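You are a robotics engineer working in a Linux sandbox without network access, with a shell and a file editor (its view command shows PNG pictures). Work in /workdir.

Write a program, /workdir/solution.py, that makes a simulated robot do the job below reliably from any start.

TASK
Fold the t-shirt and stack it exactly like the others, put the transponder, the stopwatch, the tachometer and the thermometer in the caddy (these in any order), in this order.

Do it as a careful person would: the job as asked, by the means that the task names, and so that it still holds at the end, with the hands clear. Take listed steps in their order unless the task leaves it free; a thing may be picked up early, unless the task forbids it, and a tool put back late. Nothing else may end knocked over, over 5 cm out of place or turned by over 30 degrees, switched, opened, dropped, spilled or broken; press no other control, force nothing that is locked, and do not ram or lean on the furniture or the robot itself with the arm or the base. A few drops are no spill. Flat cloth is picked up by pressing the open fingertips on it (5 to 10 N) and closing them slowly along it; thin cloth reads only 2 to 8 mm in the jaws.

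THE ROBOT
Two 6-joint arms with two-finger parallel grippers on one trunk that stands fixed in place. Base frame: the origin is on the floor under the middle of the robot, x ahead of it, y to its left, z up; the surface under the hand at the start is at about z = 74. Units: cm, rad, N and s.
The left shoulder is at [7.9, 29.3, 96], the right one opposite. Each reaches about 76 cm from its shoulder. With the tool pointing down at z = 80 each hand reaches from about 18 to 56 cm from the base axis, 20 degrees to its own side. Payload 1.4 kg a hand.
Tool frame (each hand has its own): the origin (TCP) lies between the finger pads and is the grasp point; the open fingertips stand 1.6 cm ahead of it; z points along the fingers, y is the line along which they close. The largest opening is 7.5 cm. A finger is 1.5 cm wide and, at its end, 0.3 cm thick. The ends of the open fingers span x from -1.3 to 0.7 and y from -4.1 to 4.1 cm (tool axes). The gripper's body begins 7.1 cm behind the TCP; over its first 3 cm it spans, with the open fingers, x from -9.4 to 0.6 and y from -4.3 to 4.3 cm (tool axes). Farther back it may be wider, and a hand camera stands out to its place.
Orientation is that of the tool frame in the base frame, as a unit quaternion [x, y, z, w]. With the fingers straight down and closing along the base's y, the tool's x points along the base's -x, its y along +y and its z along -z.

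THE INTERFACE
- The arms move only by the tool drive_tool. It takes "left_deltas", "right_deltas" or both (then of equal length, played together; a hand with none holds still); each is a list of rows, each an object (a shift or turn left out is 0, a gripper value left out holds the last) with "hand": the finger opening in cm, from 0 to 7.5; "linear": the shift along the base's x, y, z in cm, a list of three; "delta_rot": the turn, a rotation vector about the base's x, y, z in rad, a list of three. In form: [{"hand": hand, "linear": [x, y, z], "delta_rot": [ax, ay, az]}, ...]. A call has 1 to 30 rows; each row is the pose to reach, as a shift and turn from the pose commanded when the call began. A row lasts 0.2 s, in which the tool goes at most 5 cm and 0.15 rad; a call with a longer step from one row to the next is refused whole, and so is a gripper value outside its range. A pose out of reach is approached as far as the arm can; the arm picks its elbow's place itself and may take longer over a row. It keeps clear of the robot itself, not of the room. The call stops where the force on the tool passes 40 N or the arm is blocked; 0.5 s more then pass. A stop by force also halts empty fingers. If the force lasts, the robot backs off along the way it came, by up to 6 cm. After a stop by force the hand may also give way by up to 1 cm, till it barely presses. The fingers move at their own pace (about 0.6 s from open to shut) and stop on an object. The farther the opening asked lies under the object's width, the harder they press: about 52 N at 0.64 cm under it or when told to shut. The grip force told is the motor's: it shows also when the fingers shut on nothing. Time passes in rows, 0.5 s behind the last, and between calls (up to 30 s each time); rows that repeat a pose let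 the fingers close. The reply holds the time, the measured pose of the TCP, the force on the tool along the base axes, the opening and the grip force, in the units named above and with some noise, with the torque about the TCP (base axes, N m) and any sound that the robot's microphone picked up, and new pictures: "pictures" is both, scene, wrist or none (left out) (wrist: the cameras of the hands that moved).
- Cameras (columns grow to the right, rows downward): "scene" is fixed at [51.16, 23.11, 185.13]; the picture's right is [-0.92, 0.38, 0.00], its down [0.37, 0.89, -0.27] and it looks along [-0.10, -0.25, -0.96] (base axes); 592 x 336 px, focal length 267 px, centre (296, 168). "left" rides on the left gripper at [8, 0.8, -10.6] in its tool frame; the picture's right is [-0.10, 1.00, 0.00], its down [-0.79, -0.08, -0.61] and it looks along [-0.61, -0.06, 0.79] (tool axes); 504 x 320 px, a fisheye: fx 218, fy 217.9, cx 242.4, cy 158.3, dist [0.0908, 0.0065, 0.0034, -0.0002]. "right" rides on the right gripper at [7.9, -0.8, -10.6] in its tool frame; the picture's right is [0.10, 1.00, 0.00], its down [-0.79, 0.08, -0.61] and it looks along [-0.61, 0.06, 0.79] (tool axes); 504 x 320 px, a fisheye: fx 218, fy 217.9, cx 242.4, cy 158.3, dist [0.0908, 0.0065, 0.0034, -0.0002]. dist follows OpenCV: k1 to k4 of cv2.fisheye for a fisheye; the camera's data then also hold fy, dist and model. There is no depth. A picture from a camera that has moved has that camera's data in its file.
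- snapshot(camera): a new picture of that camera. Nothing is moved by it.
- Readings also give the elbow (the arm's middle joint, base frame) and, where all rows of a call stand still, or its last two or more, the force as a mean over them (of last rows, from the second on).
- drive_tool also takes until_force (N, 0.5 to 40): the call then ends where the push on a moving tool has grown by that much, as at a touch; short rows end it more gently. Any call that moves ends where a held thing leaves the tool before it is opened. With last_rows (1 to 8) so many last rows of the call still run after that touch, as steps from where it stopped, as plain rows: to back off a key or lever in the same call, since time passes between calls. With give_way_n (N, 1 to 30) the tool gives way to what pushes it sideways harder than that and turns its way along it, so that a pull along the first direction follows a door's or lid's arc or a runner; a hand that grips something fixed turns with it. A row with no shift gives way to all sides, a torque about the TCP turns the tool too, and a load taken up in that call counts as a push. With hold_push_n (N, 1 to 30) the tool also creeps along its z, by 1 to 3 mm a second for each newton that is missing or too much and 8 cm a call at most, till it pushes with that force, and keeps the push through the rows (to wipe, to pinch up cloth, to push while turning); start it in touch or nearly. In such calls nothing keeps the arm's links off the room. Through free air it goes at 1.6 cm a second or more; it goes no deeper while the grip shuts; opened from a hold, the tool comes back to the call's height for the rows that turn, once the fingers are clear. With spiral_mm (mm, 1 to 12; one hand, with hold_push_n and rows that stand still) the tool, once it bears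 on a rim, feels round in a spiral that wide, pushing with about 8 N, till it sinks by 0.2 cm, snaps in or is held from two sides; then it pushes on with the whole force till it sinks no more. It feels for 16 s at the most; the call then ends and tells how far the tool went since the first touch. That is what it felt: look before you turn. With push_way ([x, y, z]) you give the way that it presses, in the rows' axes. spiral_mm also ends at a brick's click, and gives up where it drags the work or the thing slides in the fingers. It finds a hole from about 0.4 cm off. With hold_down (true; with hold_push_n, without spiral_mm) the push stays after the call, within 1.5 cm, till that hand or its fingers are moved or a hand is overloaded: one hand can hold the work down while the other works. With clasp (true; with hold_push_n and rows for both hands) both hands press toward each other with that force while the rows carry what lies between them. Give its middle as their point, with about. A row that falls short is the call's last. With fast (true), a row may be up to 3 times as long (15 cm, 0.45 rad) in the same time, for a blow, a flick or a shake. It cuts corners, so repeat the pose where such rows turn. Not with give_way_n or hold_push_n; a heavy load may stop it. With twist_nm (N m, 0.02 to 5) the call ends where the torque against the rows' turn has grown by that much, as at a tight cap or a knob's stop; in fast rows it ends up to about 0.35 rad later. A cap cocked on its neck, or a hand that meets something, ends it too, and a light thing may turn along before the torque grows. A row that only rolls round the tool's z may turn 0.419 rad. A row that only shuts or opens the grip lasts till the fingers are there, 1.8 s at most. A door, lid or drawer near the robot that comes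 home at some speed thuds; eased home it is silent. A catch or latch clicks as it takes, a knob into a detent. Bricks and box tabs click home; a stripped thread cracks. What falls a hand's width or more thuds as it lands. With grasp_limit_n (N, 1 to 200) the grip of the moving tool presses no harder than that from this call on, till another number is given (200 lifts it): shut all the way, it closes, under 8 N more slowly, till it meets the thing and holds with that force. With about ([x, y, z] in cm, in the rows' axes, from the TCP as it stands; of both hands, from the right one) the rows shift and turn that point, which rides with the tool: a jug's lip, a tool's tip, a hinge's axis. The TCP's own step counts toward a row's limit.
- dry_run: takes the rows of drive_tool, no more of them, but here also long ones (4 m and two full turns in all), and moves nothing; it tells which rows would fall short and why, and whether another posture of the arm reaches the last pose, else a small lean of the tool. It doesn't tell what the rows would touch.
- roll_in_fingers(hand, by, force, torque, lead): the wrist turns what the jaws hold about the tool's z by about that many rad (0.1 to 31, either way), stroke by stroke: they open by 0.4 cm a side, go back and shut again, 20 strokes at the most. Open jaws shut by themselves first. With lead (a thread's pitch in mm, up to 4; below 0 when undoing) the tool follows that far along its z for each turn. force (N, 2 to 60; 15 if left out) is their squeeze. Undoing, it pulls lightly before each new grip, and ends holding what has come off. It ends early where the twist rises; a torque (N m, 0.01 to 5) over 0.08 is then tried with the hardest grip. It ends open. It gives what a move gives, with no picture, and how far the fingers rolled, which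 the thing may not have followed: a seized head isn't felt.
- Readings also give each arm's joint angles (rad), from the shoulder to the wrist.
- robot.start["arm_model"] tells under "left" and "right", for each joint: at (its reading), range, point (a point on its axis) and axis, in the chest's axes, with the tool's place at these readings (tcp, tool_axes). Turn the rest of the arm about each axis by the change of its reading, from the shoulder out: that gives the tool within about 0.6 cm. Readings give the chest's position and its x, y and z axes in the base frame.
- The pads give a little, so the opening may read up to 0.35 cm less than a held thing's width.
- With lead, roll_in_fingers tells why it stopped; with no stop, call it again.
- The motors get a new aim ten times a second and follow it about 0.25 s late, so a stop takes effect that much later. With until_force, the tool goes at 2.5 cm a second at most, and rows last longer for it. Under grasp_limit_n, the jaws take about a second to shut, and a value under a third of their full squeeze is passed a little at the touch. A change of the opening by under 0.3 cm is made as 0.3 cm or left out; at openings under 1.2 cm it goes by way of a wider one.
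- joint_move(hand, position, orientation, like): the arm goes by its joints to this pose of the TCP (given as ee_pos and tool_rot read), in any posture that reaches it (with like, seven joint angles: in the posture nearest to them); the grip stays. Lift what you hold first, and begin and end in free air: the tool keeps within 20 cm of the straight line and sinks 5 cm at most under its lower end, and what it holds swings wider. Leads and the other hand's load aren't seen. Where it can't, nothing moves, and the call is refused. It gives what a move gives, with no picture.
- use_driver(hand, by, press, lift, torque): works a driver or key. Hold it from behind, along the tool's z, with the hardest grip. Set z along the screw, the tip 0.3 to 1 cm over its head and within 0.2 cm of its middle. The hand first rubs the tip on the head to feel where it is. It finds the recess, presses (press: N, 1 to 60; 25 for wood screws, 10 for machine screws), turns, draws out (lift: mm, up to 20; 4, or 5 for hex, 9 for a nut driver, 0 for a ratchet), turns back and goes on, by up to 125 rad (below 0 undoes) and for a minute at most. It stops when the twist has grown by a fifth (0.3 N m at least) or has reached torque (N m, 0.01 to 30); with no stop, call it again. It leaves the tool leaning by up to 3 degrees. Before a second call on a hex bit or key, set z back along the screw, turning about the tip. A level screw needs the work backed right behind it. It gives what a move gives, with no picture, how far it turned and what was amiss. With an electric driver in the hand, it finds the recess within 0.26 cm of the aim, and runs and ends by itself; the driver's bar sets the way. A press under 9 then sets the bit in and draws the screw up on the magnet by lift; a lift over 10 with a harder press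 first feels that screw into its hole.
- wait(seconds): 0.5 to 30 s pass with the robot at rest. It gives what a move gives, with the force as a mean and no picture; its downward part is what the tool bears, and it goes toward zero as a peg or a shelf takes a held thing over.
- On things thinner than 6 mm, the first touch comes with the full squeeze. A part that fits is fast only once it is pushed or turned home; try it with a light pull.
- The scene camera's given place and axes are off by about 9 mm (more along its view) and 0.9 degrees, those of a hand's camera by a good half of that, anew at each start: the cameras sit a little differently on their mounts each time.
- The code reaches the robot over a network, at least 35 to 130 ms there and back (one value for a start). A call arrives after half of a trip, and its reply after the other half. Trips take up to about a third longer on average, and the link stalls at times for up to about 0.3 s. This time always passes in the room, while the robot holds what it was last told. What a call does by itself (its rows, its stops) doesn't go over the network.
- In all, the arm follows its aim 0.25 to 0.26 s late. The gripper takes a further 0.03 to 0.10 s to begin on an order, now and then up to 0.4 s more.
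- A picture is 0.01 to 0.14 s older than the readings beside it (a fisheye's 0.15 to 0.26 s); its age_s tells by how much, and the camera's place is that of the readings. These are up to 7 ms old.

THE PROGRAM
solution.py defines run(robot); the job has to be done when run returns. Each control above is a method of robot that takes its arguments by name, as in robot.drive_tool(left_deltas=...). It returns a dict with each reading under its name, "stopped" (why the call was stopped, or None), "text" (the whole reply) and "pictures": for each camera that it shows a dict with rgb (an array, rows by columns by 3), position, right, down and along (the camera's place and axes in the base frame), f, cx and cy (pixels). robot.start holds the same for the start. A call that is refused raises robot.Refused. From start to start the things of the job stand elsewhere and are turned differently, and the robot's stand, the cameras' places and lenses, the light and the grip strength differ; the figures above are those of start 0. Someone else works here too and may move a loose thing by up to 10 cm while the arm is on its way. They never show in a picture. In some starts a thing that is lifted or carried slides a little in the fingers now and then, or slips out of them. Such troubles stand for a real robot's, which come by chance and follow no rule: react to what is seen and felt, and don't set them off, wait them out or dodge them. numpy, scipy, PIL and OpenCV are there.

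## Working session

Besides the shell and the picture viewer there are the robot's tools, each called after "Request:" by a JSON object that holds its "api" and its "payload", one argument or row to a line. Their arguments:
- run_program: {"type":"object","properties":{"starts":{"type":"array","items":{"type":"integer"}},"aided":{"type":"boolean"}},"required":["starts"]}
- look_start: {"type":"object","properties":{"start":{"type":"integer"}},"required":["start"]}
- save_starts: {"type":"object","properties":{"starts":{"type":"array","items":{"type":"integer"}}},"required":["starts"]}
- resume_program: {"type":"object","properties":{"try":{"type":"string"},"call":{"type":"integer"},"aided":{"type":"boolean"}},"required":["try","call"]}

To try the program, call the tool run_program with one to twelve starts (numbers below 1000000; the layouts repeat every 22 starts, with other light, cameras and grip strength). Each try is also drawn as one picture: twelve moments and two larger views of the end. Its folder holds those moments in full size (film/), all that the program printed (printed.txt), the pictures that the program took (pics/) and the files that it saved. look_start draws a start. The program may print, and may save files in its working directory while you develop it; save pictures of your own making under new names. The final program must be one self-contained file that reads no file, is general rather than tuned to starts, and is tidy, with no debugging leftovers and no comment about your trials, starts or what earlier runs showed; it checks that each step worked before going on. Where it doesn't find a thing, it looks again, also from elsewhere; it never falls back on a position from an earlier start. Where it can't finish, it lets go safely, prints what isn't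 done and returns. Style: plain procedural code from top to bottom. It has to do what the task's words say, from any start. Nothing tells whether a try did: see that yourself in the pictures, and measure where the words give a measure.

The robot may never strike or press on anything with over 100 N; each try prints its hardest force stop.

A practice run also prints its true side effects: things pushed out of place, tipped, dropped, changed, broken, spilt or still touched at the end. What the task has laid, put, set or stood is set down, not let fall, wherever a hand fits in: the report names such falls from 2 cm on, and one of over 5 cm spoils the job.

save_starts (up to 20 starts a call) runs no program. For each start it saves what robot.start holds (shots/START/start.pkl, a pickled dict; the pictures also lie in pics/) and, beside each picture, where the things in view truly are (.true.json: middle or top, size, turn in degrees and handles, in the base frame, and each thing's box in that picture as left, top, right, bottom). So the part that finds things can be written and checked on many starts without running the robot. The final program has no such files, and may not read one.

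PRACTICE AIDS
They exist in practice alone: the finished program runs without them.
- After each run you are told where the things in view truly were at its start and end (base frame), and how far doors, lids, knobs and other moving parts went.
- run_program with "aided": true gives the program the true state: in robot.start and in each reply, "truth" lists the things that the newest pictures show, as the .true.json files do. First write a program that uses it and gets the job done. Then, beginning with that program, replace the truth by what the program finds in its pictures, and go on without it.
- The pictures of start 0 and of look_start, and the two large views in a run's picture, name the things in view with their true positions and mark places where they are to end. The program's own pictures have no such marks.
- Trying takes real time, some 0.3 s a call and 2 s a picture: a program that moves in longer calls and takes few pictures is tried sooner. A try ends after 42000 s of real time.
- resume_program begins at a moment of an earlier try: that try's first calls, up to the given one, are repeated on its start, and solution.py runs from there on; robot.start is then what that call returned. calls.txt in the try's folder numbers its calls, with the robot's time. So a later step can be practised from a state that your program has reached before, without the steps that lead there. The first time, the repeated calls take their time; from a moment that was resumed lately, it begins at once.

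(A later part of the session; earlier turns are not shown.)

```bash
cd /workdir && cat src/a_arm.py src/b_move.py
```

```text
import itertools
import re

import numpy as np
import cv2
from scipy import ndimage, optimize, spatial
from scipy.spatial.transform import Rotation

TABLE = 74.0
SIDES = ("left", "right")
SIGN = {"left": 1.0, "right": -1.0}
OTHER = {"left": "right", "right": "left"}
UP = np.array([0.0, 0.0, 1.0])

# ---------------------------------------------------------------- arm geometry

ARM_BASE = {"left": np.array([6.0, 30.0, 96.0]), "right": np.array([6.0, -30.0, 96.0])}
UPPER_ARM, FOREARM, FOREARM_BEND, WRIST_LINK = 26.4, 25.23, 0.2402, 7.4
TOOL_OFFSET = np.array([4.39, 0.0, 16.64])
JOINT_LOW = np.array([-2.5, -1.53, 0.42, -1.535, -1.53, -2.059])
JOINT_HIGH = np.array([2.5, 2.05, 3.05, 1.535, 1.53, 2.059])
ROLL_LIMIT = 1.96


def unit(v):
    v = np.asarray(v, float)
    return v / max(np.linalg.norm(v), 1e-9)


def turn(vector):
    return cv2.Rodrigues(np.asarray(vector, float))[0]


def arm_chain(side, q):
    """Shoulder, elbow, wrist, wrist centre and TCP, and the tool's axes, for six joint angles."""
    out = np.array([np.cos(q[0]), np.sin(q[0]), 0.0])
    across = np.array([-out[1], out[0], 0.0])
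    shoulder = ARM_BASE[side] + 2.0 * out
    elbow = shoulder + UPPER_ARM * (np.sin(q[1]) * out + np.cos(q[1]) * UP)
    bend = q[1] + q[2] - FOREARM_BEND
    wrist = elbow + FOREARM * (np.sin(bend) * out + np.cos(bend) * UP)
    pitch = q[1] + q[2] + q[3]
    link = np.sin(pitch) * out + np.cos(pitch) * UP
    centre = wrist + WRIST_LINK * link
    z = np.cos(q[4]) * link + np.sin(q[4]) * across
    x, y = np.cos(pitch) * out - np.sin(pitch) * UP, np.cos(q[4]) * across - np.sin(q[4]) * link
    axes = np.array([x, y, z]).T @ turn(q[5] * UP)
    return np.array([shoulder, elbow, wrist, centre, centre + axes @ TOOL_OFFSET]), axes


def joints_for(side, position, axes):
    """Joint angles for a tool pose and their margin to the limits (below 0: out of reach)."""
    centre = position - axes @ TOOL_OFFSET - ARM_BASE[side]
    yaw = np.arctan2(centre[1], centre[0])
    out = np.array([np.cos(yaw), np.sin(yaw), 0.0])
    across = np.array([-out[1], out[0], 0.0])
    z = axes[:, 2]
    pitch = np.arctan2(z @ out, z[2]) % (2 * np.pi)
    r = centre @ out - 2.0 - WRIST_LINK * np.sin(pitch)
    h = centre[2] - WRIST_LINK * np.cos(pitch)
    cosine = (r * r + h * h - UPPER_ARM ** 2 - FOREARM ** 2) / (2 * UPPER_ARM * FOREARM)
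    bend = np.arccos(np.clip(cosine, -1, 0.99))
    lean = np.arctan2(r, h) - np.arctan2(FOREARM * np.sin(bend), UPPER_ARM + FOREARM * np.cos(bend))
    x = np.cos(pitch) * out - np.sin(pitch) * UP
    roll = np.arctan2(-axes[:, 1] @ x, axes[:, 0] @ x)
    q = np.array([yaw, lean, bend + FOREARM_BEND - 7 * max(cosine - 0.99, 0), pitch - lean - bend - FOREARM_BEND,
                  np.arcsin(np.clip(z @ across, -1, 1)), roll])
    return q, min((q - JOINT_LOW).min(), (JOINT_HIGH - q).min())


def tool_axes(yaw=0.0, tilt=0.0, heading=None):
    """Fingers down, turned by yaw about the vertical, then leaned by tilt toward heading."""
    heading = yaw if heading is None else heading
    lean = turn(tilt * np.array([np.sin(heading), -np.cos(heading), 0.0]))
    return lean @ turn(yaw * UP) @ np.diag([-1.0, 1.0, -1.0])


def bearing(side, point):
    return np.arctan2(point[1] - ARM_BASE[side][1], point[0] - ARM_BASE[side][0])


def wrapped(angle):
    return (angle + np.pi) % (2 * np.pi) - np.pi


def level(angle):
    return np.array([np.cos(angle), np.sin(angle), 0.0])


def angle_of(vector):
    return np.arctan2(vector[1], vector[0])


def leaned(side, position, axes, lean):
    """The tool's axes leaned away from the shoulder and rolled into the wrist's range, and their margin."""
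    axes = turn(lean * level(bearing(side, position) - np.pi / 2)) @ axes
    q, margin = joints_for(side, position, axes)
    for _ in range(3):
        if abs(q[5]) > ROLL_LIMIT + 0.02:
            axes = axes @ turn((np.sign(q[5]) * ROLL_LIMIT - q[5]) * UP)
            q, margin = joints_for(side, position, axes)
    return axes, margin


def within_reach(side, position, axes, margin=0.04, most=2.2):
    """The pose, with the fingers leaned only as far as the arm's reach demands."""
    position = np.asarray(position, float)
    for lean in sorted(0.12 * np.arange(-6, most / 0.12), key=abs):
        if leaned(side, position, axes, lean)[1] >= margin:
            for step in np.sign(lean) * np.array([0.06, 0.03, 0.015]) if lean else ():
                if leaned(side, position, axes, lean - step)[1] >= margin:
                    lean -= step
            return position, leaned(side, position, axes, lean)[0]
    return position, axes


def pose_at(side, position, yaw=None, tilt=0.0):
    heading = bearing(side, position)
    return within_reach(side, position, tool_axes(heading if yaw is None else yaw, tilt, heading))


# Balls that cover an arm: link (upper arm, forearm, wrist, hand), place across and along the link, and radius.
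BALLS = np.array([(0, 0, 26.6 * t, 5.5) for t in np.linspace(0, 1, 7)]
                 + [(1, 3.3 - 2 * t, 6.8 + 18.6 * t, 4.2) for t in np.linspace(0, 1, 5)]
                 + [(2, 0, 6.3, 4.2), (2, 6.3, 6.6, 3.5), (3, -0.6, -0.2, 1.6), (3, -2, -5.5, 3.9), (3, -5, -8, 4.6),
                    (3, -4, -13, 3.2), (3, 2.7, -12.9, 1.1), (3, 7.9, -12, 1.9)])
LINKS, RADII = BALLS[:, 0].astype(int), BALLS[:, 3]


def arm_balls(side, pose):
    """Centres of the balls that cover the arm and its hand in this pose."""
    q = joints_for(side, *pose)[0]
    chain = arm_chain(side, q)[0]
    along = np.diff(chain[:4], axis=0) / [[UPPER_ARM], [FOREARM], [WRIST_LINK]]
    across = along @ turn(np.pi / 2 * level(q[0] + np.pi / 2))
    return (np.vstack([chain[:3], pose[0]])[LINKS] + BALLS[:, 1:2] * np.vstack([across, pose[1][:, 0]])[LINKS]
            + BALLS[:, 2:3] * np.vstack([along, pose[1][:, 2]])[LINKS])


def arm_gaps(balls):
    """The distances between the balls of one arm and those of the other, less the doubt about forearms and wrists."""
    radii = RADII + np.array([0, 0.9, 0.4, 0])[LINKS]
    return (spatial.distance.cdist(balls["left"], balls["right"]) - radii[:, None] - radii).ravel()


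def box_gaps(boxes, points):
    """Distances of points from upright boxes (x, y, angle, half length, half width, top); below 0 inside."""
    boxes, points = np.array(list(boxes)), np.asarray(points)[:, :, None]
    local = (points[:, 0] - boxes[:, 0] + 1j * (points[:, 1] - boxes[:, 1])) * np.exp(-1j * boxes[:, 2])
    beyond = np.array([np.abs(local.real) - boxes[:, 3], np.abs(local.imag) - boxes[:, 4], points[:, 2] - boxes[:, 5]])
    return (np.linalg.norm(np.maximum(beyond, 0), axis=0) + np.minimum(beyond.max(0), 0)).min(1)


def room_gaps(boxes, balls):
    """The distances of an arm's balls from the boxes, of the hand from the table, and of its camera from the shoulder."""
    return np.hstack([(box_gaps(boxes, balls) - RADII)[6:], (balls[:, 2] - RADII - TABLE)[-4:],
                      np.linalg.norm(balls[-1] - balls[0]) - 7.5])



# ---------------------------------------------------------------- moving

FINGERTIP = np.array([0.2, 0.0, 1.6])
FULL_REACH, ARM_CLEARANCE, ROOM_CLEARANCE = 77.0, 3.6, 1.5
JOINT_STIFFNESS = np.repeat([8000.0, 1000.0], 3)
EASY_ELBOW = 0.85
TOUCH_LEVEL = TABLE + 0.3


def measured(rig, side):
    reply = rig["reply"]
    return np.array(reply[side + "_ee_pos"], float), Rotation.from_quat(reply[side + "_tool_rot"]).as_matrix()


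def tool_at(side, q):
    chain, axes = arm_chain(side, q)
    return chain[-1], axes


def true_tool(side, q, fix):
    """The tool's pose at these readings, with the calibrated errors of the joints and of the arm's place allowed for."""
    position, axes = tool_at(side, q + fix[:6])
    return position + fix[12:], axes


def true_tip(rig, side):
    return fingertip(true_tool(side, joints_for(side, *measured(rig, side))[0], rig["fixes"][side]))


def aimed(rig, side, pose, force=0.0):
    """What to command so that the soft arm truly takes this pose and bears down there with that force."""
    tip = fingertip(pose) - rig["fixes"][side][12:]
    q = joints_for(side, *tip_pose(tip, within_reach(side, *tip_pose(tip, pose[1]))[1]))[0]
    heights = np.array([fingertip(tool_at(side, q + step))[2] for step in 0.01 * np.eye(7, 6)])
    give = force * (heights[:6] - heights[6]) / 0.01 / JOINT_STIFFNESS
    return tool_at(side, np.clip(q - rig["fixes"][side][:6] - give, JOINT_LOW + 0.02, JOINT_HIGH - 0.02))


def opening(rig, side):
    return rig["reply"][side + "_finger_gap"]


def turn_between(a, b):
    return Rotation.from_matrix(b @ a.T).as_rotvec()


def leg(start, goals, step):
    """Poses that take the hands together along straight lines, at most step cm at a time."""
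    ends = {s: (joints_for(s, *start[s])[0], joints_for(s, *goals[s])[0]) for s in goals}
    track = [goals]
    for _ in range(4):
        worst = max(max(np.linalg.norm(b[s][0] - a[s][0]) / step, np.linalg.norm(turn_between(a[s][1], b[s][1])) / 0.145)
                    for a, b in zip([start] + track, track) for s in goals)
        if worst <= 1 or len(track) > 40:
            break
        count = min(int(np.ceil(len(track) * worst)), 2 * len(track) + 30)
        track = [{s: within_reach(s, (1 - t) * start[s][0] + t * goals[s][0], arm_chain(s, a + t * (b - a))[1], 0.02, 0.7)
                  for s, (a, b) in ends.items()} for t in np.arange(1, count) / count] + [goals]
    return track


def rows_to(rig, start, poses, caution, split=True):
    """The rows of one short step, with the hands leaned aside where they would meet the robot or a joint would end."""
    balls = {s: arm_balls(s, pose) for s, pose in {**rig["aim"], **poses}.items()}
    if arm_gaps(balls).min() < ARM_CLEARANCE + caution - 1 or any(
            joints_for(s, *poses[s])[1] < 0.01 + 0.03 * caution
            or np.linalg.norm(turn_between(start[s][1], poses[s][1])) > 0.5
            or room_gaps([rig["boxes"]["plate"]], balls[s]).min() < 0.5 + caution
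            or room_gaps([rig["boxes"]["bound"]], balls[s]).min() < -0.5 for s in poses):
        wishes = {s: (fingertip(poses[s]), poses[s][1]) for s in poses}
        poses = arranged(rig, wishes, start, even=3, caution=caution, leeway=0.3)[0]
    moves = {s: (poses[s][0] - start[s][0], turn_between(start[s][1], poses[s][1])) for s in poses}
    pace = np.clip(min((box_gaps([rig["boxes"]["bound"]], balls[s]) - RADII).min() for s in poses) / 5, 0.3, 1)
    count = int(max(max(np.linalg.norm(shift) / 4.95, np.linalg.norm(spin) / 0.148)
                    for shift, spin in moves.values()) / pace) + 1
    rows = [start]
    for t in np.arange(1, count + 1) / count:
        row = {s: (start[s][0] + t * shift, turn(t * spin) @ start[s][1]) for s, (shift, spin) in moves.items()}
        rows += rows_to(rig, rows[-1], row, caution, False) if split and count > 1 else [row]
    return rows[1:]


def safe_rows(rig, steps, caution):
    """The rows, as poses and finger openings, that lead from the commanded poses through these steps."""
    rows, last = [(rig["aim"], {})], None
    for poses, hands in steps:
        rows += [(row, hands) for row in ([rows[-1][0]] if poses is last else rows_to(rig, rows[-1][0], poses, caution))]
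        last = poses
    return rows[1:]


def as_deltas(rig, rows):
    return {s + "_deltas": [dict({"hand": float(hands[s])} if s in hands else {},
                                 linear=(poses[s][0] - rig["aim"][s][0]).tolist(),
                                 delta_rot=turn_between(rig["aim"][s][1], poses[s][1]).tolist())
                            for poses, hands in rows] for s in rows[0][0]}


def stage(poses=None, hands=None, step=4.8, hold=0):
    """One part of a motion: poses to go to, finger openings, cm a row, and rows of rest behind it."""
    return poses or {}, hands or {}, step, hold


def drive(rig, *stages, **options):
    """Plays the stages one after the other, going on where the arm merely lags. False if it met or lost something."""
    now = {s: rig["aim"][s] for s in SIDES if any(s in part[0] or s in part[1] for part in stages)}
    steps, caution = [], 0
    for poses, hands, step, hold in stages:
        for goals in leg(now, poses, step) if poses else []:
            now = {**now, **goals}
            steps.append((now, hands))
        steps += [(now, hands)] * (hold + (not poses))
    rows, hitches = safe_rows(rig, steps, caution), 0
    while rows:
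        deltas = as_deltas(rig, rows[:30])
        try:
            if caution < 3 and "fall short" in rig["robot"].dry_run(**deltas)["text"]:
                caution += 1.5
                rows = safe_rows(rig, rows, caution)
                continue
            rig["reply"] = reply = rig["robot"].drive_tool(**deltas, **options)
        except rig["robot"].Refused:
            note("REFUSED !!", traceback.format_exc()[-300:])
            return False
        if not reply["stopped"] and "out of reach" not in reply["text"]:
            rig["aim"].update(rows[:30][-1][0])
            rows = rows[30:]
            continue
        rig["aim"].update({s: measured(rig, s) for s in now})
        rig["aim unsure"], hitches = True, hitches + 1
        last = re.search(r"row (\d+)", reply["text"])
        if not last or hitches > 3 or re.search("on something|force on the tool|left the tool", reply["text"]):
            return False
        rows = safe_rows(rig, rows[int(last[1]) - bool(reply["stopped"]):], caution + 0.7 * hitches)
    return True


def shifted(rig, sides, shift):
    """The commanded poses of these hands, shifted."""
    return {s: within_reach(s, rig["aim"][s][0] + shift, rig["aim"][s][1]) for s in sides}



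def tip_pose(point, axes):
    """The pose that puts the fingertips on this point."""
    return np.asarray(point, float) - axes @ FINGERTIP, axes


def fingertip(pose):
    return pose[0] + pose[1] @ FINGERTIP


def failed_before(rig, pose):
    """How much the grips that have failed at this place count against it, and twice as much against this very pose."""
    return sum(0.7 + 0.7 * (np.linalg.norm(turn_between(axes, pose[1])) < 0.3)
               for position, axes in rig["failed grips"] if np.linalg.norm(position - pose[0]) < 2.5)


def yaw_of(axes):
    return angle_of(axes[:, 1]) - np.pi / 2


def arranged(rig, wishes, seeds=None, even=0.0, square=1.0, caution=0.0, leeway=np.inf):
    """Poses with the fingertips on the wished points, turned as near to the wished axes as reach and room allow.

    even keeps both fingertips at one height, square keeps the way they close, and leeway limits the turn away from the
    seeds. Also gives what the compromise costs."""
    planning = leeway > 1
    if planning:
        seeds = {s: within_reach(s, *tip_pose(wishes[s][0], (seeds or wishes)[s][1])) for s in wishes}
    balls, margin = {s: arm_balls(s, rig["aim"][s]) for s in SIDES}, 0.12 + 0.02 * caution

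    def poses_at(x):
        return {s: tip_pose(wishes[s][0], turn(spin) @ seeds[s][1]) for s, spin in zip(wishes, x.reshape(-1, 3))}

    def strain(x):
        parts = [0.15 * x]
        for s, pose in poses_at(x).items():
            balls[s], off = arm_balls(s, pose), pose[1] - wishes[s][1]
            q = joints_for(s, pose[0] - planning * rig["fixes"][s][12:], pose[1])[0]
            parts += [square * off[:, 1], off[:, 2], 15 * (q - np.clip(q, JOINT_LOW + margin, JOINT_HIGH - margin)),
                      [even * off[2, 1], 2 * planning * max(EASY_ELBOW - q[2], 0)],
                      1.5 * np.maximum(ROOM_CLEARANCE + caution - room_gaps(rig["boxes"].values(), balls[s]), 0)]
        return np.concatenate(parts + [1.5 * np.maximum(ARM_CLEARANCE + caution - arm_gaps(balls), 0)])

    best = optimize.least_squares(strain, np.full(3 * len(wishes), 0.05), bounds=(-leeway, leeway), ftol=0.003,
                                  max_nfev=25)
    return poses_at(best.x), best.cost


def way_through(rig, path, steps):
    """Stages that take the fingertips through wished points and axes, at so many cm a row."""
    poses, stages = rig["aim"], []
    for wishes, step in zip(path, np.broadcast_to(steps, len(path))):
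        beyond = {s: max(np.linalg.norm(wishes[s][0] - ARM_BASE[s]) - FULL_REACH, 0) for s in wishes}
        poses = arranged(rig, {s: (point - beyond[s] * unit(point - ARM_BASE[s]), axes)
                               for s, (point, axes) in wishes.items()}, poses)[0]
        stages.append(stage({s: aimed(rig, s, pose) for s, pose in poses.items()}, step=step))
    return stages


def glide(rig, path, steps=4.0):
    return drive(rig, *way_through(rig, path, steps))


def free_way(rig, goals, hands=None, hold=0):
    """Stages that take empty hands to these poses: together if they keep clear so, else one after the other."""
    def clearance(order):
        now, gaps = dict(rig["aim"]), [ARM_CLEARANCE - 0.7]
        for part in order:
            for row in leg(now, part, 4.8):
                now = {**now, **row}
                gaps.append(arm_gaps({s: arm_balls(s, now[s]) for s in SIDES}).min())
        return min(gaps)

    order = [goals]
    if len(goals) > 1 and clearance(order) < ARM_CLEARANCE - 0.7:
        order = max([order] + [[{s: goals[s]}, {OTHER[s]: goals[OTHER[s]]}] for s in SIDES], key=clearance)
    return [stage(part, hands) for part in order[:-1]] + [stage(order[-1], hands, hold=hold)]



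def part_hands(rig):
    """Moves the hands straight up and apart, one after the other."""
    balls = {s: arm_balls(s, measured(rig, s)) for s in SIDES}
    left, right = divmod(arm_gaps(balls).argmin(), len(BALLS))
    for s in SIDES:
        way = SIGN[s] * unit(balls["left"][left] - balls["right"][right]) + UP
        rig["reply"] = rig["robot"].drive_tool(**{s + "_deltas": [{"linear": (k * way).tolist()} for k in (1, 2, 3, 4)]})
        rig["aim"][s], rig["aim unsure"] = measured(rig, s), True


def withdraw(rig, goals, hands=None):
    """Takes the empty hands up and to poses in free air; after a stop, their readings there tell what is commanded."""
    for _ in range(3):
        low = [s for s in goals if measured(rig, s)[0][2] < TABLE + 9]
        if low:
            drive(rig, stage(shifted(rig, low, 9 * UP), step=2.5))
        if drive(rig, *free_way(rig, goals, hands)):
            if rig.pop("aim unsure", False):
                rig["aim"] = {s: measured(rig, s) for s in SIDES}
            return
        part_hands(rig)
```

```bash
cd /workdir && cat src/c_cam.py src/d_cal.py src/dbg.py
```

```text
# ---------------------------------------------------------------- cameras


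def camera_axes(picture):
    return np.column_stack([picture["right"], picture["down"], picture["along"]])


def fisheye_radius(picture, angle):
    k, s = picture["dist"], angle * angle
    return angle * (1 + s * (k[0] + s * (k[1] + s * (k[2] + s * k[3]))))


def project(picture, points):
    """Pixels (column, row) of points of the base frame."""
    p = (np.asarray(points, float) - picture["position"]) @ camera_axes(picture)
    if "dist" in picture:
        r = np.maximum(np.hypot(p[..., 0], p[..., 1]), 1e-9)
        scale = fisheye_radius(picture, np.arctan2(r, p[..., 2])) / r
    else:
        scale = 1 / np.maximum(p[..., 2], 1e-6)
    focal = np.array([picture["f"], picture.get("fy", picture["f"])])
    return p[..., :2] * scale[..., None] * focal + [picture["cx"], picture["cy"]]


def rays(picture, pixels):
    """Unit directions in the base frame of pixels (column, row)."""
    focal = np.array([picture["f"], picture.get("fy", picture["f"])])
    p = (np.asarray(pixels, float) - [picture["cx"], picture["cy"]]) / focal
    r = np.maximum(np.linalg.norm(p, axis=-1, keepdims=True), 1e-9)
    if "dist" in picture:
        angles = np.linspace(0, 1.7, 400)
        angle = np.interp(r, fisheye_radius(picture, angles), angles)
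    else:
        angle = np.arctan(r)
    return np.concatenate([p / r * np.sin(angle), np.cos(angle)], -1) @ camera_axes(picture).T


def on_level(picture, pixels, z):
    """Where the rays of these pixels meet the level z."""
    d = rays(picture, pixels)
    return picture["position"] + d * ((z - picture["position"][2]) / np.minimum(d[..., 2:], -1e-3))


def sample(image, pixels):
    pixels = np.asarray(pixels, np.float32)
    return cv2.remap(image, pixels[..., 0], pixels[..., 1], cv2.INTER_LINEAR)


def moved_camera(picture, fix):
    """The picture with its camera shifted by fix[:3] and turned by fix[3:]."""
    axes = turn(fix[3:]) @ camera_axes(picture)
    return dict(picture, position=picture["position"] + fix[:3],
                right=axes[:, 0], down=axes[:, 1], along=axes[:, 2])


# ---------------------------------------------------------------- colours

# name: hue, hue tolerance (OpenCV units), least saturation
COLOURS = {"transponder": (177, 6, 110), "stopwatch": (25, 6, 110), "tachometer": (111, 9, 120),
           "thermometer": (74, 20, 60), "cloth": (10.5, 6.5, 125), "basket": (103, 10, 60)}
INSTRUMENTS = ("transponder", "stopwatch", "tachometer", "thermometer")


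def balanced(picture):
    """The picture's colours scaled so that its large grey surfaces are a neutral 160."""
    rgb = picture["rgb"].astype(np.float32)
    some = rgb[::4, ::4].reshape(-1, 3)
    grey = some[some.min(1) > 0.6 * some.max(1)]
    grey = grey[grey.sum(1) >= np.median(grey.sum(1))]
    return rgb * np.float32(160 / np.maximum(np.median(grey, 0), 1))


def colour_mask(rgb, name):
    hue, tolerance, saturation = COLOURS[name]
    hsv = cv2.cvtColor(rgb, cv2.COLOR_RGB2HSV)
    return ((np.abs((hsv[..., 0] / 2 - hue + 90) % 180 - 90) <= tolerance)
            & (hsv[..., 1] * 255 > saturation) & (hsv[..., 1] * hsv[..., 2] > 20))


def disc(radius):
    size = 2 * int(round(radius)) + 1
    return cv2.getStructuringElement(cv2.MORPH_ELLIPSE, (size, size))


def morph(mask, operation, radius):
    return cv2.morphologyEx(mask.astype(np.uint8), operation, disc(radius)) > 0


def patches(mask, least=1):
    """The connected parts of a mask, largest first."""
    count, labels, stats, _ = cv2.connectedComponentsWithStats(mask.astype(np.uint8))
    order = sorted(range(1, count), key=lambda i: -stats[i, cv2.CC_STAT_AREA])
    return [labels == i for i in order[:12] if stats[i, cv2.CC_STAT_AREA] >= least]


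def pixels_of(mask):
    return np.argwhere(mask)[:, ::-1].astype(np.float32)


def hull_centre(points):
    moments = cv2.moments(cv2.convexHull(np.asarray(points, np.float32)))
    if moments["m00"] < 1e-6:
        return np.mean(points, 0)
    return np.array([moments["m10"], moments["m01"]]) / moments["m00"]

# ---------------------------------------------------------------- finding things and calibrating the cameras

MARK_HEIGHT = {"transponder": 0.9, "stopwatch": 0.9, "tachometer": 1.0, "thermometer": 0.9, "print": 4.0}
MARK_AREA = {"transponder": (5, 30), "stopwatch": (9, 45), "tachometer": (9, 50), "thermometer": (7, 45),
             "print": (35, 110)}
SHUT_TIP = np.array([0.6, 0.0, 1.6])


def on_table(point):
    return 14 < point[0] < 86 and -58 < point[1] < 70


def find_mark(picture, name, near=None, reach=14.0):
    """The outline, in the base frame, of an instrument or of the pile's print if it shows whole, else None."""
    rgb = balanced(picture)
    if name == "print":
        cloth = colour_mask(rgb, "cloth")
        mask = ndimage.binary_fill_holes(cloth) & ~cloth & (rgb.min(2) > 70)
    else:
        mask = morph(colour_mask(rgb, name), cv2.MORPH_CLOSE, max(150 / (picture["position"][2] - TABLE), 2))
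    hidden = np.zeros(mask.shape, bool)
    if "dist" in picture:
        dark = patches(morph(cv2.blur(rgb, (3, 3)).max(2) < 62, cv2.MORPH_OPEN, 2), 500)
        hidden = morph(sum((patch for patch in dark if patch[-40:].any()), hidden), cv2.MORPH_DILATE, 4)
        hidden[:118] = False
    hidden[:2] = hidden[-2:] = hidden[:, :2] = hidden[:, -2:] = True
    background = np.any([np.ptp(rgb, axis=2) < 10 + 0.2 * rgb.max(2)]
                        + [colour_mask(rgb, other) for other in INSTRUMENTS if other != name], axis=0)
    for patch in patches(mask, 15):
        outline = on_level(picture, pixels_of(patch), TABLE + MARK_HEIGHT[name])[:, :2].astype(np.float32)
        centre, area = hull_centre(outline), cv2.contourArea(cv2.convexHull(outline))
        around = morph(patch, cv2.MORPH_DILATE, 5) & ~morph(patch, cv2.MORPH_DILATE, 3)
        alone = name == "print" or background[around].mean() > 0.7
        if (MARK_AREA[name][0] < area < MARK_AREA[name][1] and on_table(centre) and alone and not hidden[patch].any()
                and (near is None or np.linalg.norm(centre - near[:2]) < reach)):
            return cv2.convexHull(outline)[:, 0]
    return None


def mark_place(name, outline):
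    return np.append(hull_centre(outline), TABLE + MARK_HEIGHT[name])


def shut_tip_pixel(picture):
    """Where the shut fingers end in their own camera's picture."""
    window = cv2.GaussianBlur(balanced(picture).max(2), (0, 0), 1)[105:185, 215:270]
    fingers = patches(window < 0.5 * np.median(window[-8:, 15:40]) + 55)
    pixels = pixels_of(fingers[0]) if fingers else np.array([[27.0, 27.0]])
    return pixels[pixels[:, 1] < pixels[:, 1].min() + 2].mean(0) + [215, 105]


def corrected(picture, fix):
    """The picture with its camera where the calibration puts it."""
    if "side" not in picture:
        return moved_camera(picture, fix)
    (read, read_axes), (position, axes) = picture["tool"], true_tool(picture["side"], picture["joints"], fix)
    camera = axes @ turn(fix[9:12]) @ read_axes.T @ camera_axes(picture)
    return dict(picture, position=position + axes @ ((picture["position"] - read) @ read_axes + fix[6:9]),
                right=camera[:, 0], down=camera[:, 1], along=camera[:, 2])


def calibrate(pictures, marks):
    """Errors of the scene camera's place and of each arm's joints and camera that make all pictures agree."""
    names, sightings = list(marks), []
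    for picture in pictures:
        seen = {name: find_mark(picture, name, marks[name]) for name in names}
        seen = {names.index(name): mark_place(name, outline) for name, outline in seen.items() if outline is not None}
        if seen:
            sightings.append((picture, list(seen), project(picture, list(seen.values()))))
    own = {s: [picture for picture in pictures if picture.get("side") == s] for s in SIDES}
    tips = {s: np.median([shut_tip_pixel(picture) for picture in own[s]], 0) for s in SIDES}
    places = np.array([marks[name] for name in names])

    def split(x):
        return {"scene": x[:6], "left": x[6:21], "right": x[21:36]}

    def misfit(x, tolerance):
        fixes, points = split(x), places + np.pad(x[36:].reshape(-1, 2), ((0, 0), (0, 1)))
        parts = [x[:3] / 0.7, x[3:6] / 0.01]
        for picture, which, pixels in sightings:
            error = project(corrected(picture, fixes[picture.get("side", "scene")]), points[which]) - pixels
            parts.append(tolerance * np.arcsinh(error.ravel() / (1.5 if "side" in picture else 0.5) / tolerance))
        for s in SIDES:
            position, axes = true_tool(s, own[s][0]["joints"], fixes[s])
            parts += [(project(corrected(own[s][0], fixes[s]), position + axes @ SHUT_TIP) - tips[s]) / 1.5,
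                      fixes[s] / np.repeat([0.03, 0.05, 0.3, 0.006, 2], 3)]
            parts += [(true_tool(s, picture["joints"], fixes[s])[0] - picture["tool"][0]) / 0.4 for picture in own[s]]
        return np.concatenate(parts)

    x = np.zeros(36 + 2 * len(names))
    for tolerance in (5, 1):
        x = optimize.least_squares(misfit, x, args=(tolerance,), x_scale="jac", max_nfev=20).x
    return split(x)


def settle(rig, side):
    """Waits till the soft arm has stopped swinging."""
    for _ in range(6):
        position, axes = measured(rig, side)
        rig["reply"] = rig["robot"].wait(seconds=0.5)
        now = measured(rig, side)
        if np.linalg.norm(now[0] - position) < 0.1 and np.linalg.norm(turn_between(axes, now[1])) < 0.006:
            return


def raw_picture(rig, camera):
    if camera == "scene":
        return rig["robot"].snapshot(camera=camera)["pictures"][camera]
    settle(rig, camera)
    picture, tool = rig["robot"].snapshot(camera=camera)["pictures"][camera], measured(rig, camera)
    return dict(picture, side=camera, tool=tool, joints=joints_for(camera, *tool)[0])


def take_picture(rig, camera):
    return corrected(raw_picture(rig, camera), rig["fixes"][camera])


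import builtins, pickle, time, types, traceback, zlib
np.set_printoptions(precision=1, suppress=True, linewidth=170, legacy='1.25')
DBG = dict(t0=time.time(), n=0, truth=None)
def note(*a):
    if a[0] in ('RELAY', 'MATCH'): DBG['folded'] = a[0] == 'RELAY' and a[1] == 'fold'
    with open('log.txt', 'a') as f: builtins.print(*a, file=f)
def spy(robot):
    DBG['start'] = robot.start; variant(layout_id(robot) if robot.start.get('truth') and MODE=='full' else 0)
    def wrap(name):
        def call(**k):
            r = getattr(robot, name)(**k); DBG['calls'] = DBG.get('calls', 0) + 1
            if name == 'dry_run':
                if 'every row' not in r['text']: note('DRY', r['text'][:150])
                return r
            DBG['n'] += 1
            who = '/'.join(f.name for f in traceback.extract_stack()[:-1] if f.filename == spy.__code__.co_filename and f.name not in ('run', 'drive', 'main', 'fold_shirt', 'raw_picture', 'take_picture', '<dictcomp>', '<listcomp>'))
            extra = [l[:170] for l in r['text'].split('\n') if not l.startswith(('left_', 'right_', 'chest', 't:', 'stops so')) and 'joints allow' not in l]
            line = f"#{DBG['n']} t={r.get('t')} real={time.time()-DBG['t0']:.0f} {who}"
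            for s in SIDES:
                if s + '_deltas' in k:
                    line += f" {s[0].upper()}{np.array(r[s+'_ee_pos'])} F{np.array(r[s+'_ft_force']).round().astype(int)} g{r[s+'_finger_gap']}/{r[s+'_finger_force']:.0f}"
            note(line, ' !! ' + str(extra) if extra and name != 'snapshot' else '')
            for x in r.get('truth') or []:
                if 'own_corners' in x and x['name'].startswith('orange') and r['pictures']: DBG['truth'] = x
            save(dict(r, who=who, n=DBG['n'], args=k, call=DBG['calls'], **({'rig': {a: b for a, b in DBG['rig'].items() if a not in ('robot', 'reply')}} if name == 'snapshot' and 'middle' in DBG['rig'] else {}))); DBG['last'] = r
            if r.get('t'): DBG['t'] = r['t']
            if name == 'snapshot' and k['camera'] == 'scene' and time.time() - DBG['t0'] > REAL_LIMIT - 1200 * ('open_up' in who) and not DBG.get('folded') and 'stack' not in who and 'square_up' not in who and 'peek' not in who and 'caddy' not in who: raise GivenUp('time')
            return r
        return call
    def save(r):
        r = dict(r, pictures={c: dict(p, rgb=cv2.imencode('.png', p['rgb'], [cv2.IMWRITE_PNG_COMPRESSION, 1])[1]) for c, p in r['pictures'].items()})
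        with open('log.pkl', 'ab') as f: pickle.dump(r, f)
    save(dict(robot.start, who='start', n=0, args={}))
    return types.SimpleNamespace(start=robot.start, Refused=robot.Refused, **{n: wrap(n) for n in ('drive_tool', 'snapshot', 'wait', 'dry_run', 'joint_move')})

LAYOUTS={0: {'transponder': [40.1, 29.0], 'stopwatch': [51.9, 40.1], 'tachometer': [40.3, 39.9], 'thermometer': [63.9, 26.0]}, 1: {'transponder': [51.3, 25.2], 'stopwatch': [44.9, 30.3], 'tachometer': [53.6, 36.7], 'thermometer': [60.6, 24.1]}, 2: {'transponder': [43.2, 30.4], 'stopwatch': [44.0, 40.7], 'tachometer': [52.8, 39.0], 'thermometer': [61.3, 30.1]}, 3: {'transponder': [44.0, 33.5], 'stopwatch': [55.4, 50.1], 'tachometer': [51.2, 43.2], 'thermometer': [59.4, 32.2]}, 4: {'transponder': [64.3, 21.9], 'stopwatch': [55.1, 39.6], 'tachometer': [42.2, 31.2], 'thermometer': [48.8, 25.7]}, 5: {'transponder': [46.2, 33.2], 'stopwatch': [59.9, 41.8], 'tachometer': [47.4, 55.3], 'thermometer': [57.7, 32.3]}, 6: {'transponder': [43.4, 28.9], 'stopwatch': [53.9, 34.3], 'tachometer': [62.2, 32.8], 'thermometer': [51.7, 26.2]}, 7: {'transponder': [41.6, 33.4], 'stopwatch': [50.6, 48.0], 'tachometer': [49.7, 37.9], 'thermometer': [53.9, 29.7]}, 8: {'transponder': [53.3, 21.9], 'stopwatch': [47.3, 41.0], 'tachometer': [47.1, 32.0], 'thermometer': [62.6, 22.6]}, 9: {'transponder': [47.8, 36.0], 'stopwatch': [43.4, 45.5], 'tachometer': [43.8, 53.5], 'thermometer': [61.8, 34.0]}, 10: {'transponder': [43.1, 40.7], 'stopwatch': [44.0, 50.7], 'tachometer': [66.4, 47.5], 'thermometer': [52.1, 35.9]}, 11: {'transponder': [51.3, 21.9], 'stopwatch': [69.4, 28.3], 'tachometer': [43.7, 43.1], 'thermometer': [59.5, 22.5]}, 12: {'transponder': [45.9, 30.0], 'stopwatch': [44.7, 37.9], 'tachometer': [66.9, 32.7], 'thermometer':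 [53.4, 23.9]}, 13: {'transponder': [41.9, 23.9], 'stopwatch': [52.1, 37.2], 'tachometer': [65.7, 27.5], 'thermometer': [48.0, 23.3]}, 14: {'transponder': [56.2, 19.4], 'stopwatch': [47.8, 42.8], 'tachometer': [51.5, 33.6], 'thermometer': [61.8, 23.6]}, 15: {'transponder': [42.2, 29.0], 'stopwatch': [47.4, 44.8], 'tachometer': [57.9, 39.3], 'thermometer': [49.7, 28.8]}, 16: {'transponder': [44.6, 36.3], 'stopwatch': [62.5, 38.0], 'tachometer': [42.8, 50.6], 'thermometer': [52.1, 33.4]}, 17: {'transponder': [47.2, 23.6], 'stopwatch': [52.3, 41.1], 'tachometer': [55.1, 31.9], 'thermometer': [56.5, 19.5]}, 18: {'transponder': [45.7, 36.2], 'stopwatch': [46.4, 50.7], 'tachometer': [63.7, 41.1], 'thermometer': [62.3, 32.1]}, 19: {'transponder': [47.6, 34.7], 'stopwatch': [43.3, 43.0], 'tachometer': [55.9, 48.2], 'thermometer': [58.5, 35.2]}, 20: {'transponder': [44.9, 24.9], 'stopwatch': [68.3, 37.4], 'tachometer': [44.5, 34.4], 'thermometer': [53.0, 24.9]}, 21: {'transponder': [48.0, 25.8], 'stopwatch': [56.1, 42.5], 'tachometer': [50.1, 33.9], 'thermometer': [68.3, 23.1]}}
def layout_id(robot):
    T={x['name']:x for x in robot.start['truth']}
    return min(LAYOUTS,key=lambda i:np.mean([np.linalg.norm(np.subtract(T[n]['centre'][:2],p)) for n,p in LAYOUTS[i].items() if n in T]))
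def brief():
    t=DBG['truth']
    return t and ' '.join(f"{n}{np.array(p)}" for n,p in zip('ABCDN',t['own_corners']+[t['neck']]))+f" top {t['top_z']} open {t['lies_open']}"

def note_survey(rig):
    T={x['name']:x for x in (DBG['start'].get('truth') or [])[::-1]}
    for n,b in rig['boxes'].items():
        t=T.get({'pile':'folded club t-shirt'}.get(n,n))
        if n!='plate': note('BOX',n,np.array(b),t and ('err',np.array(b[:2])-t['centre'][:2],round((np.degrees(b[2])-t['yaw']+45)%90-45,1)))
def note_match(frame,agreement,mask,white,face_up):
    note('MATCH',frame.round(2).tolist(),'agree',round(float(agreement),2),'area',area_of(mask),'white',area_of(white),face_up)
def peek(rig):
    for c in ('scene','left','right'): rig['robot'].snapshot(camera=c)
    note('PEEK',brief()); return True
def final_look(rig,neat):
    note('END',neat,brief(),DBG['truth'] and DBG['truth']['corners'],[(x['centre'],x['yaw']) for x in DBG['last'].get('truth') or [] if x['name'].startswith('folded')])
def note_rig(rig): DBG['rig']=rig
def note_items(rig,names,*a):
    T={x['name']:x for x in DBG['last'].get('truth') or []}
    note('ITEMS',*a,*[f"{n[:3]}{np.array(rig['boxes'][n][:2])}"+(f"e{np.array(rig['boxes'][n][:2])-T[n]['centre'][:2]}a{(np.degrees(rig['boxes'][n][2])-T[n]['yaw']+90*(n=='transponder'))%180-90:.0f}t{T[n]['tilt']}" if n in T else '') for n in sorted(names)+['caddy']*(not a)])
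```

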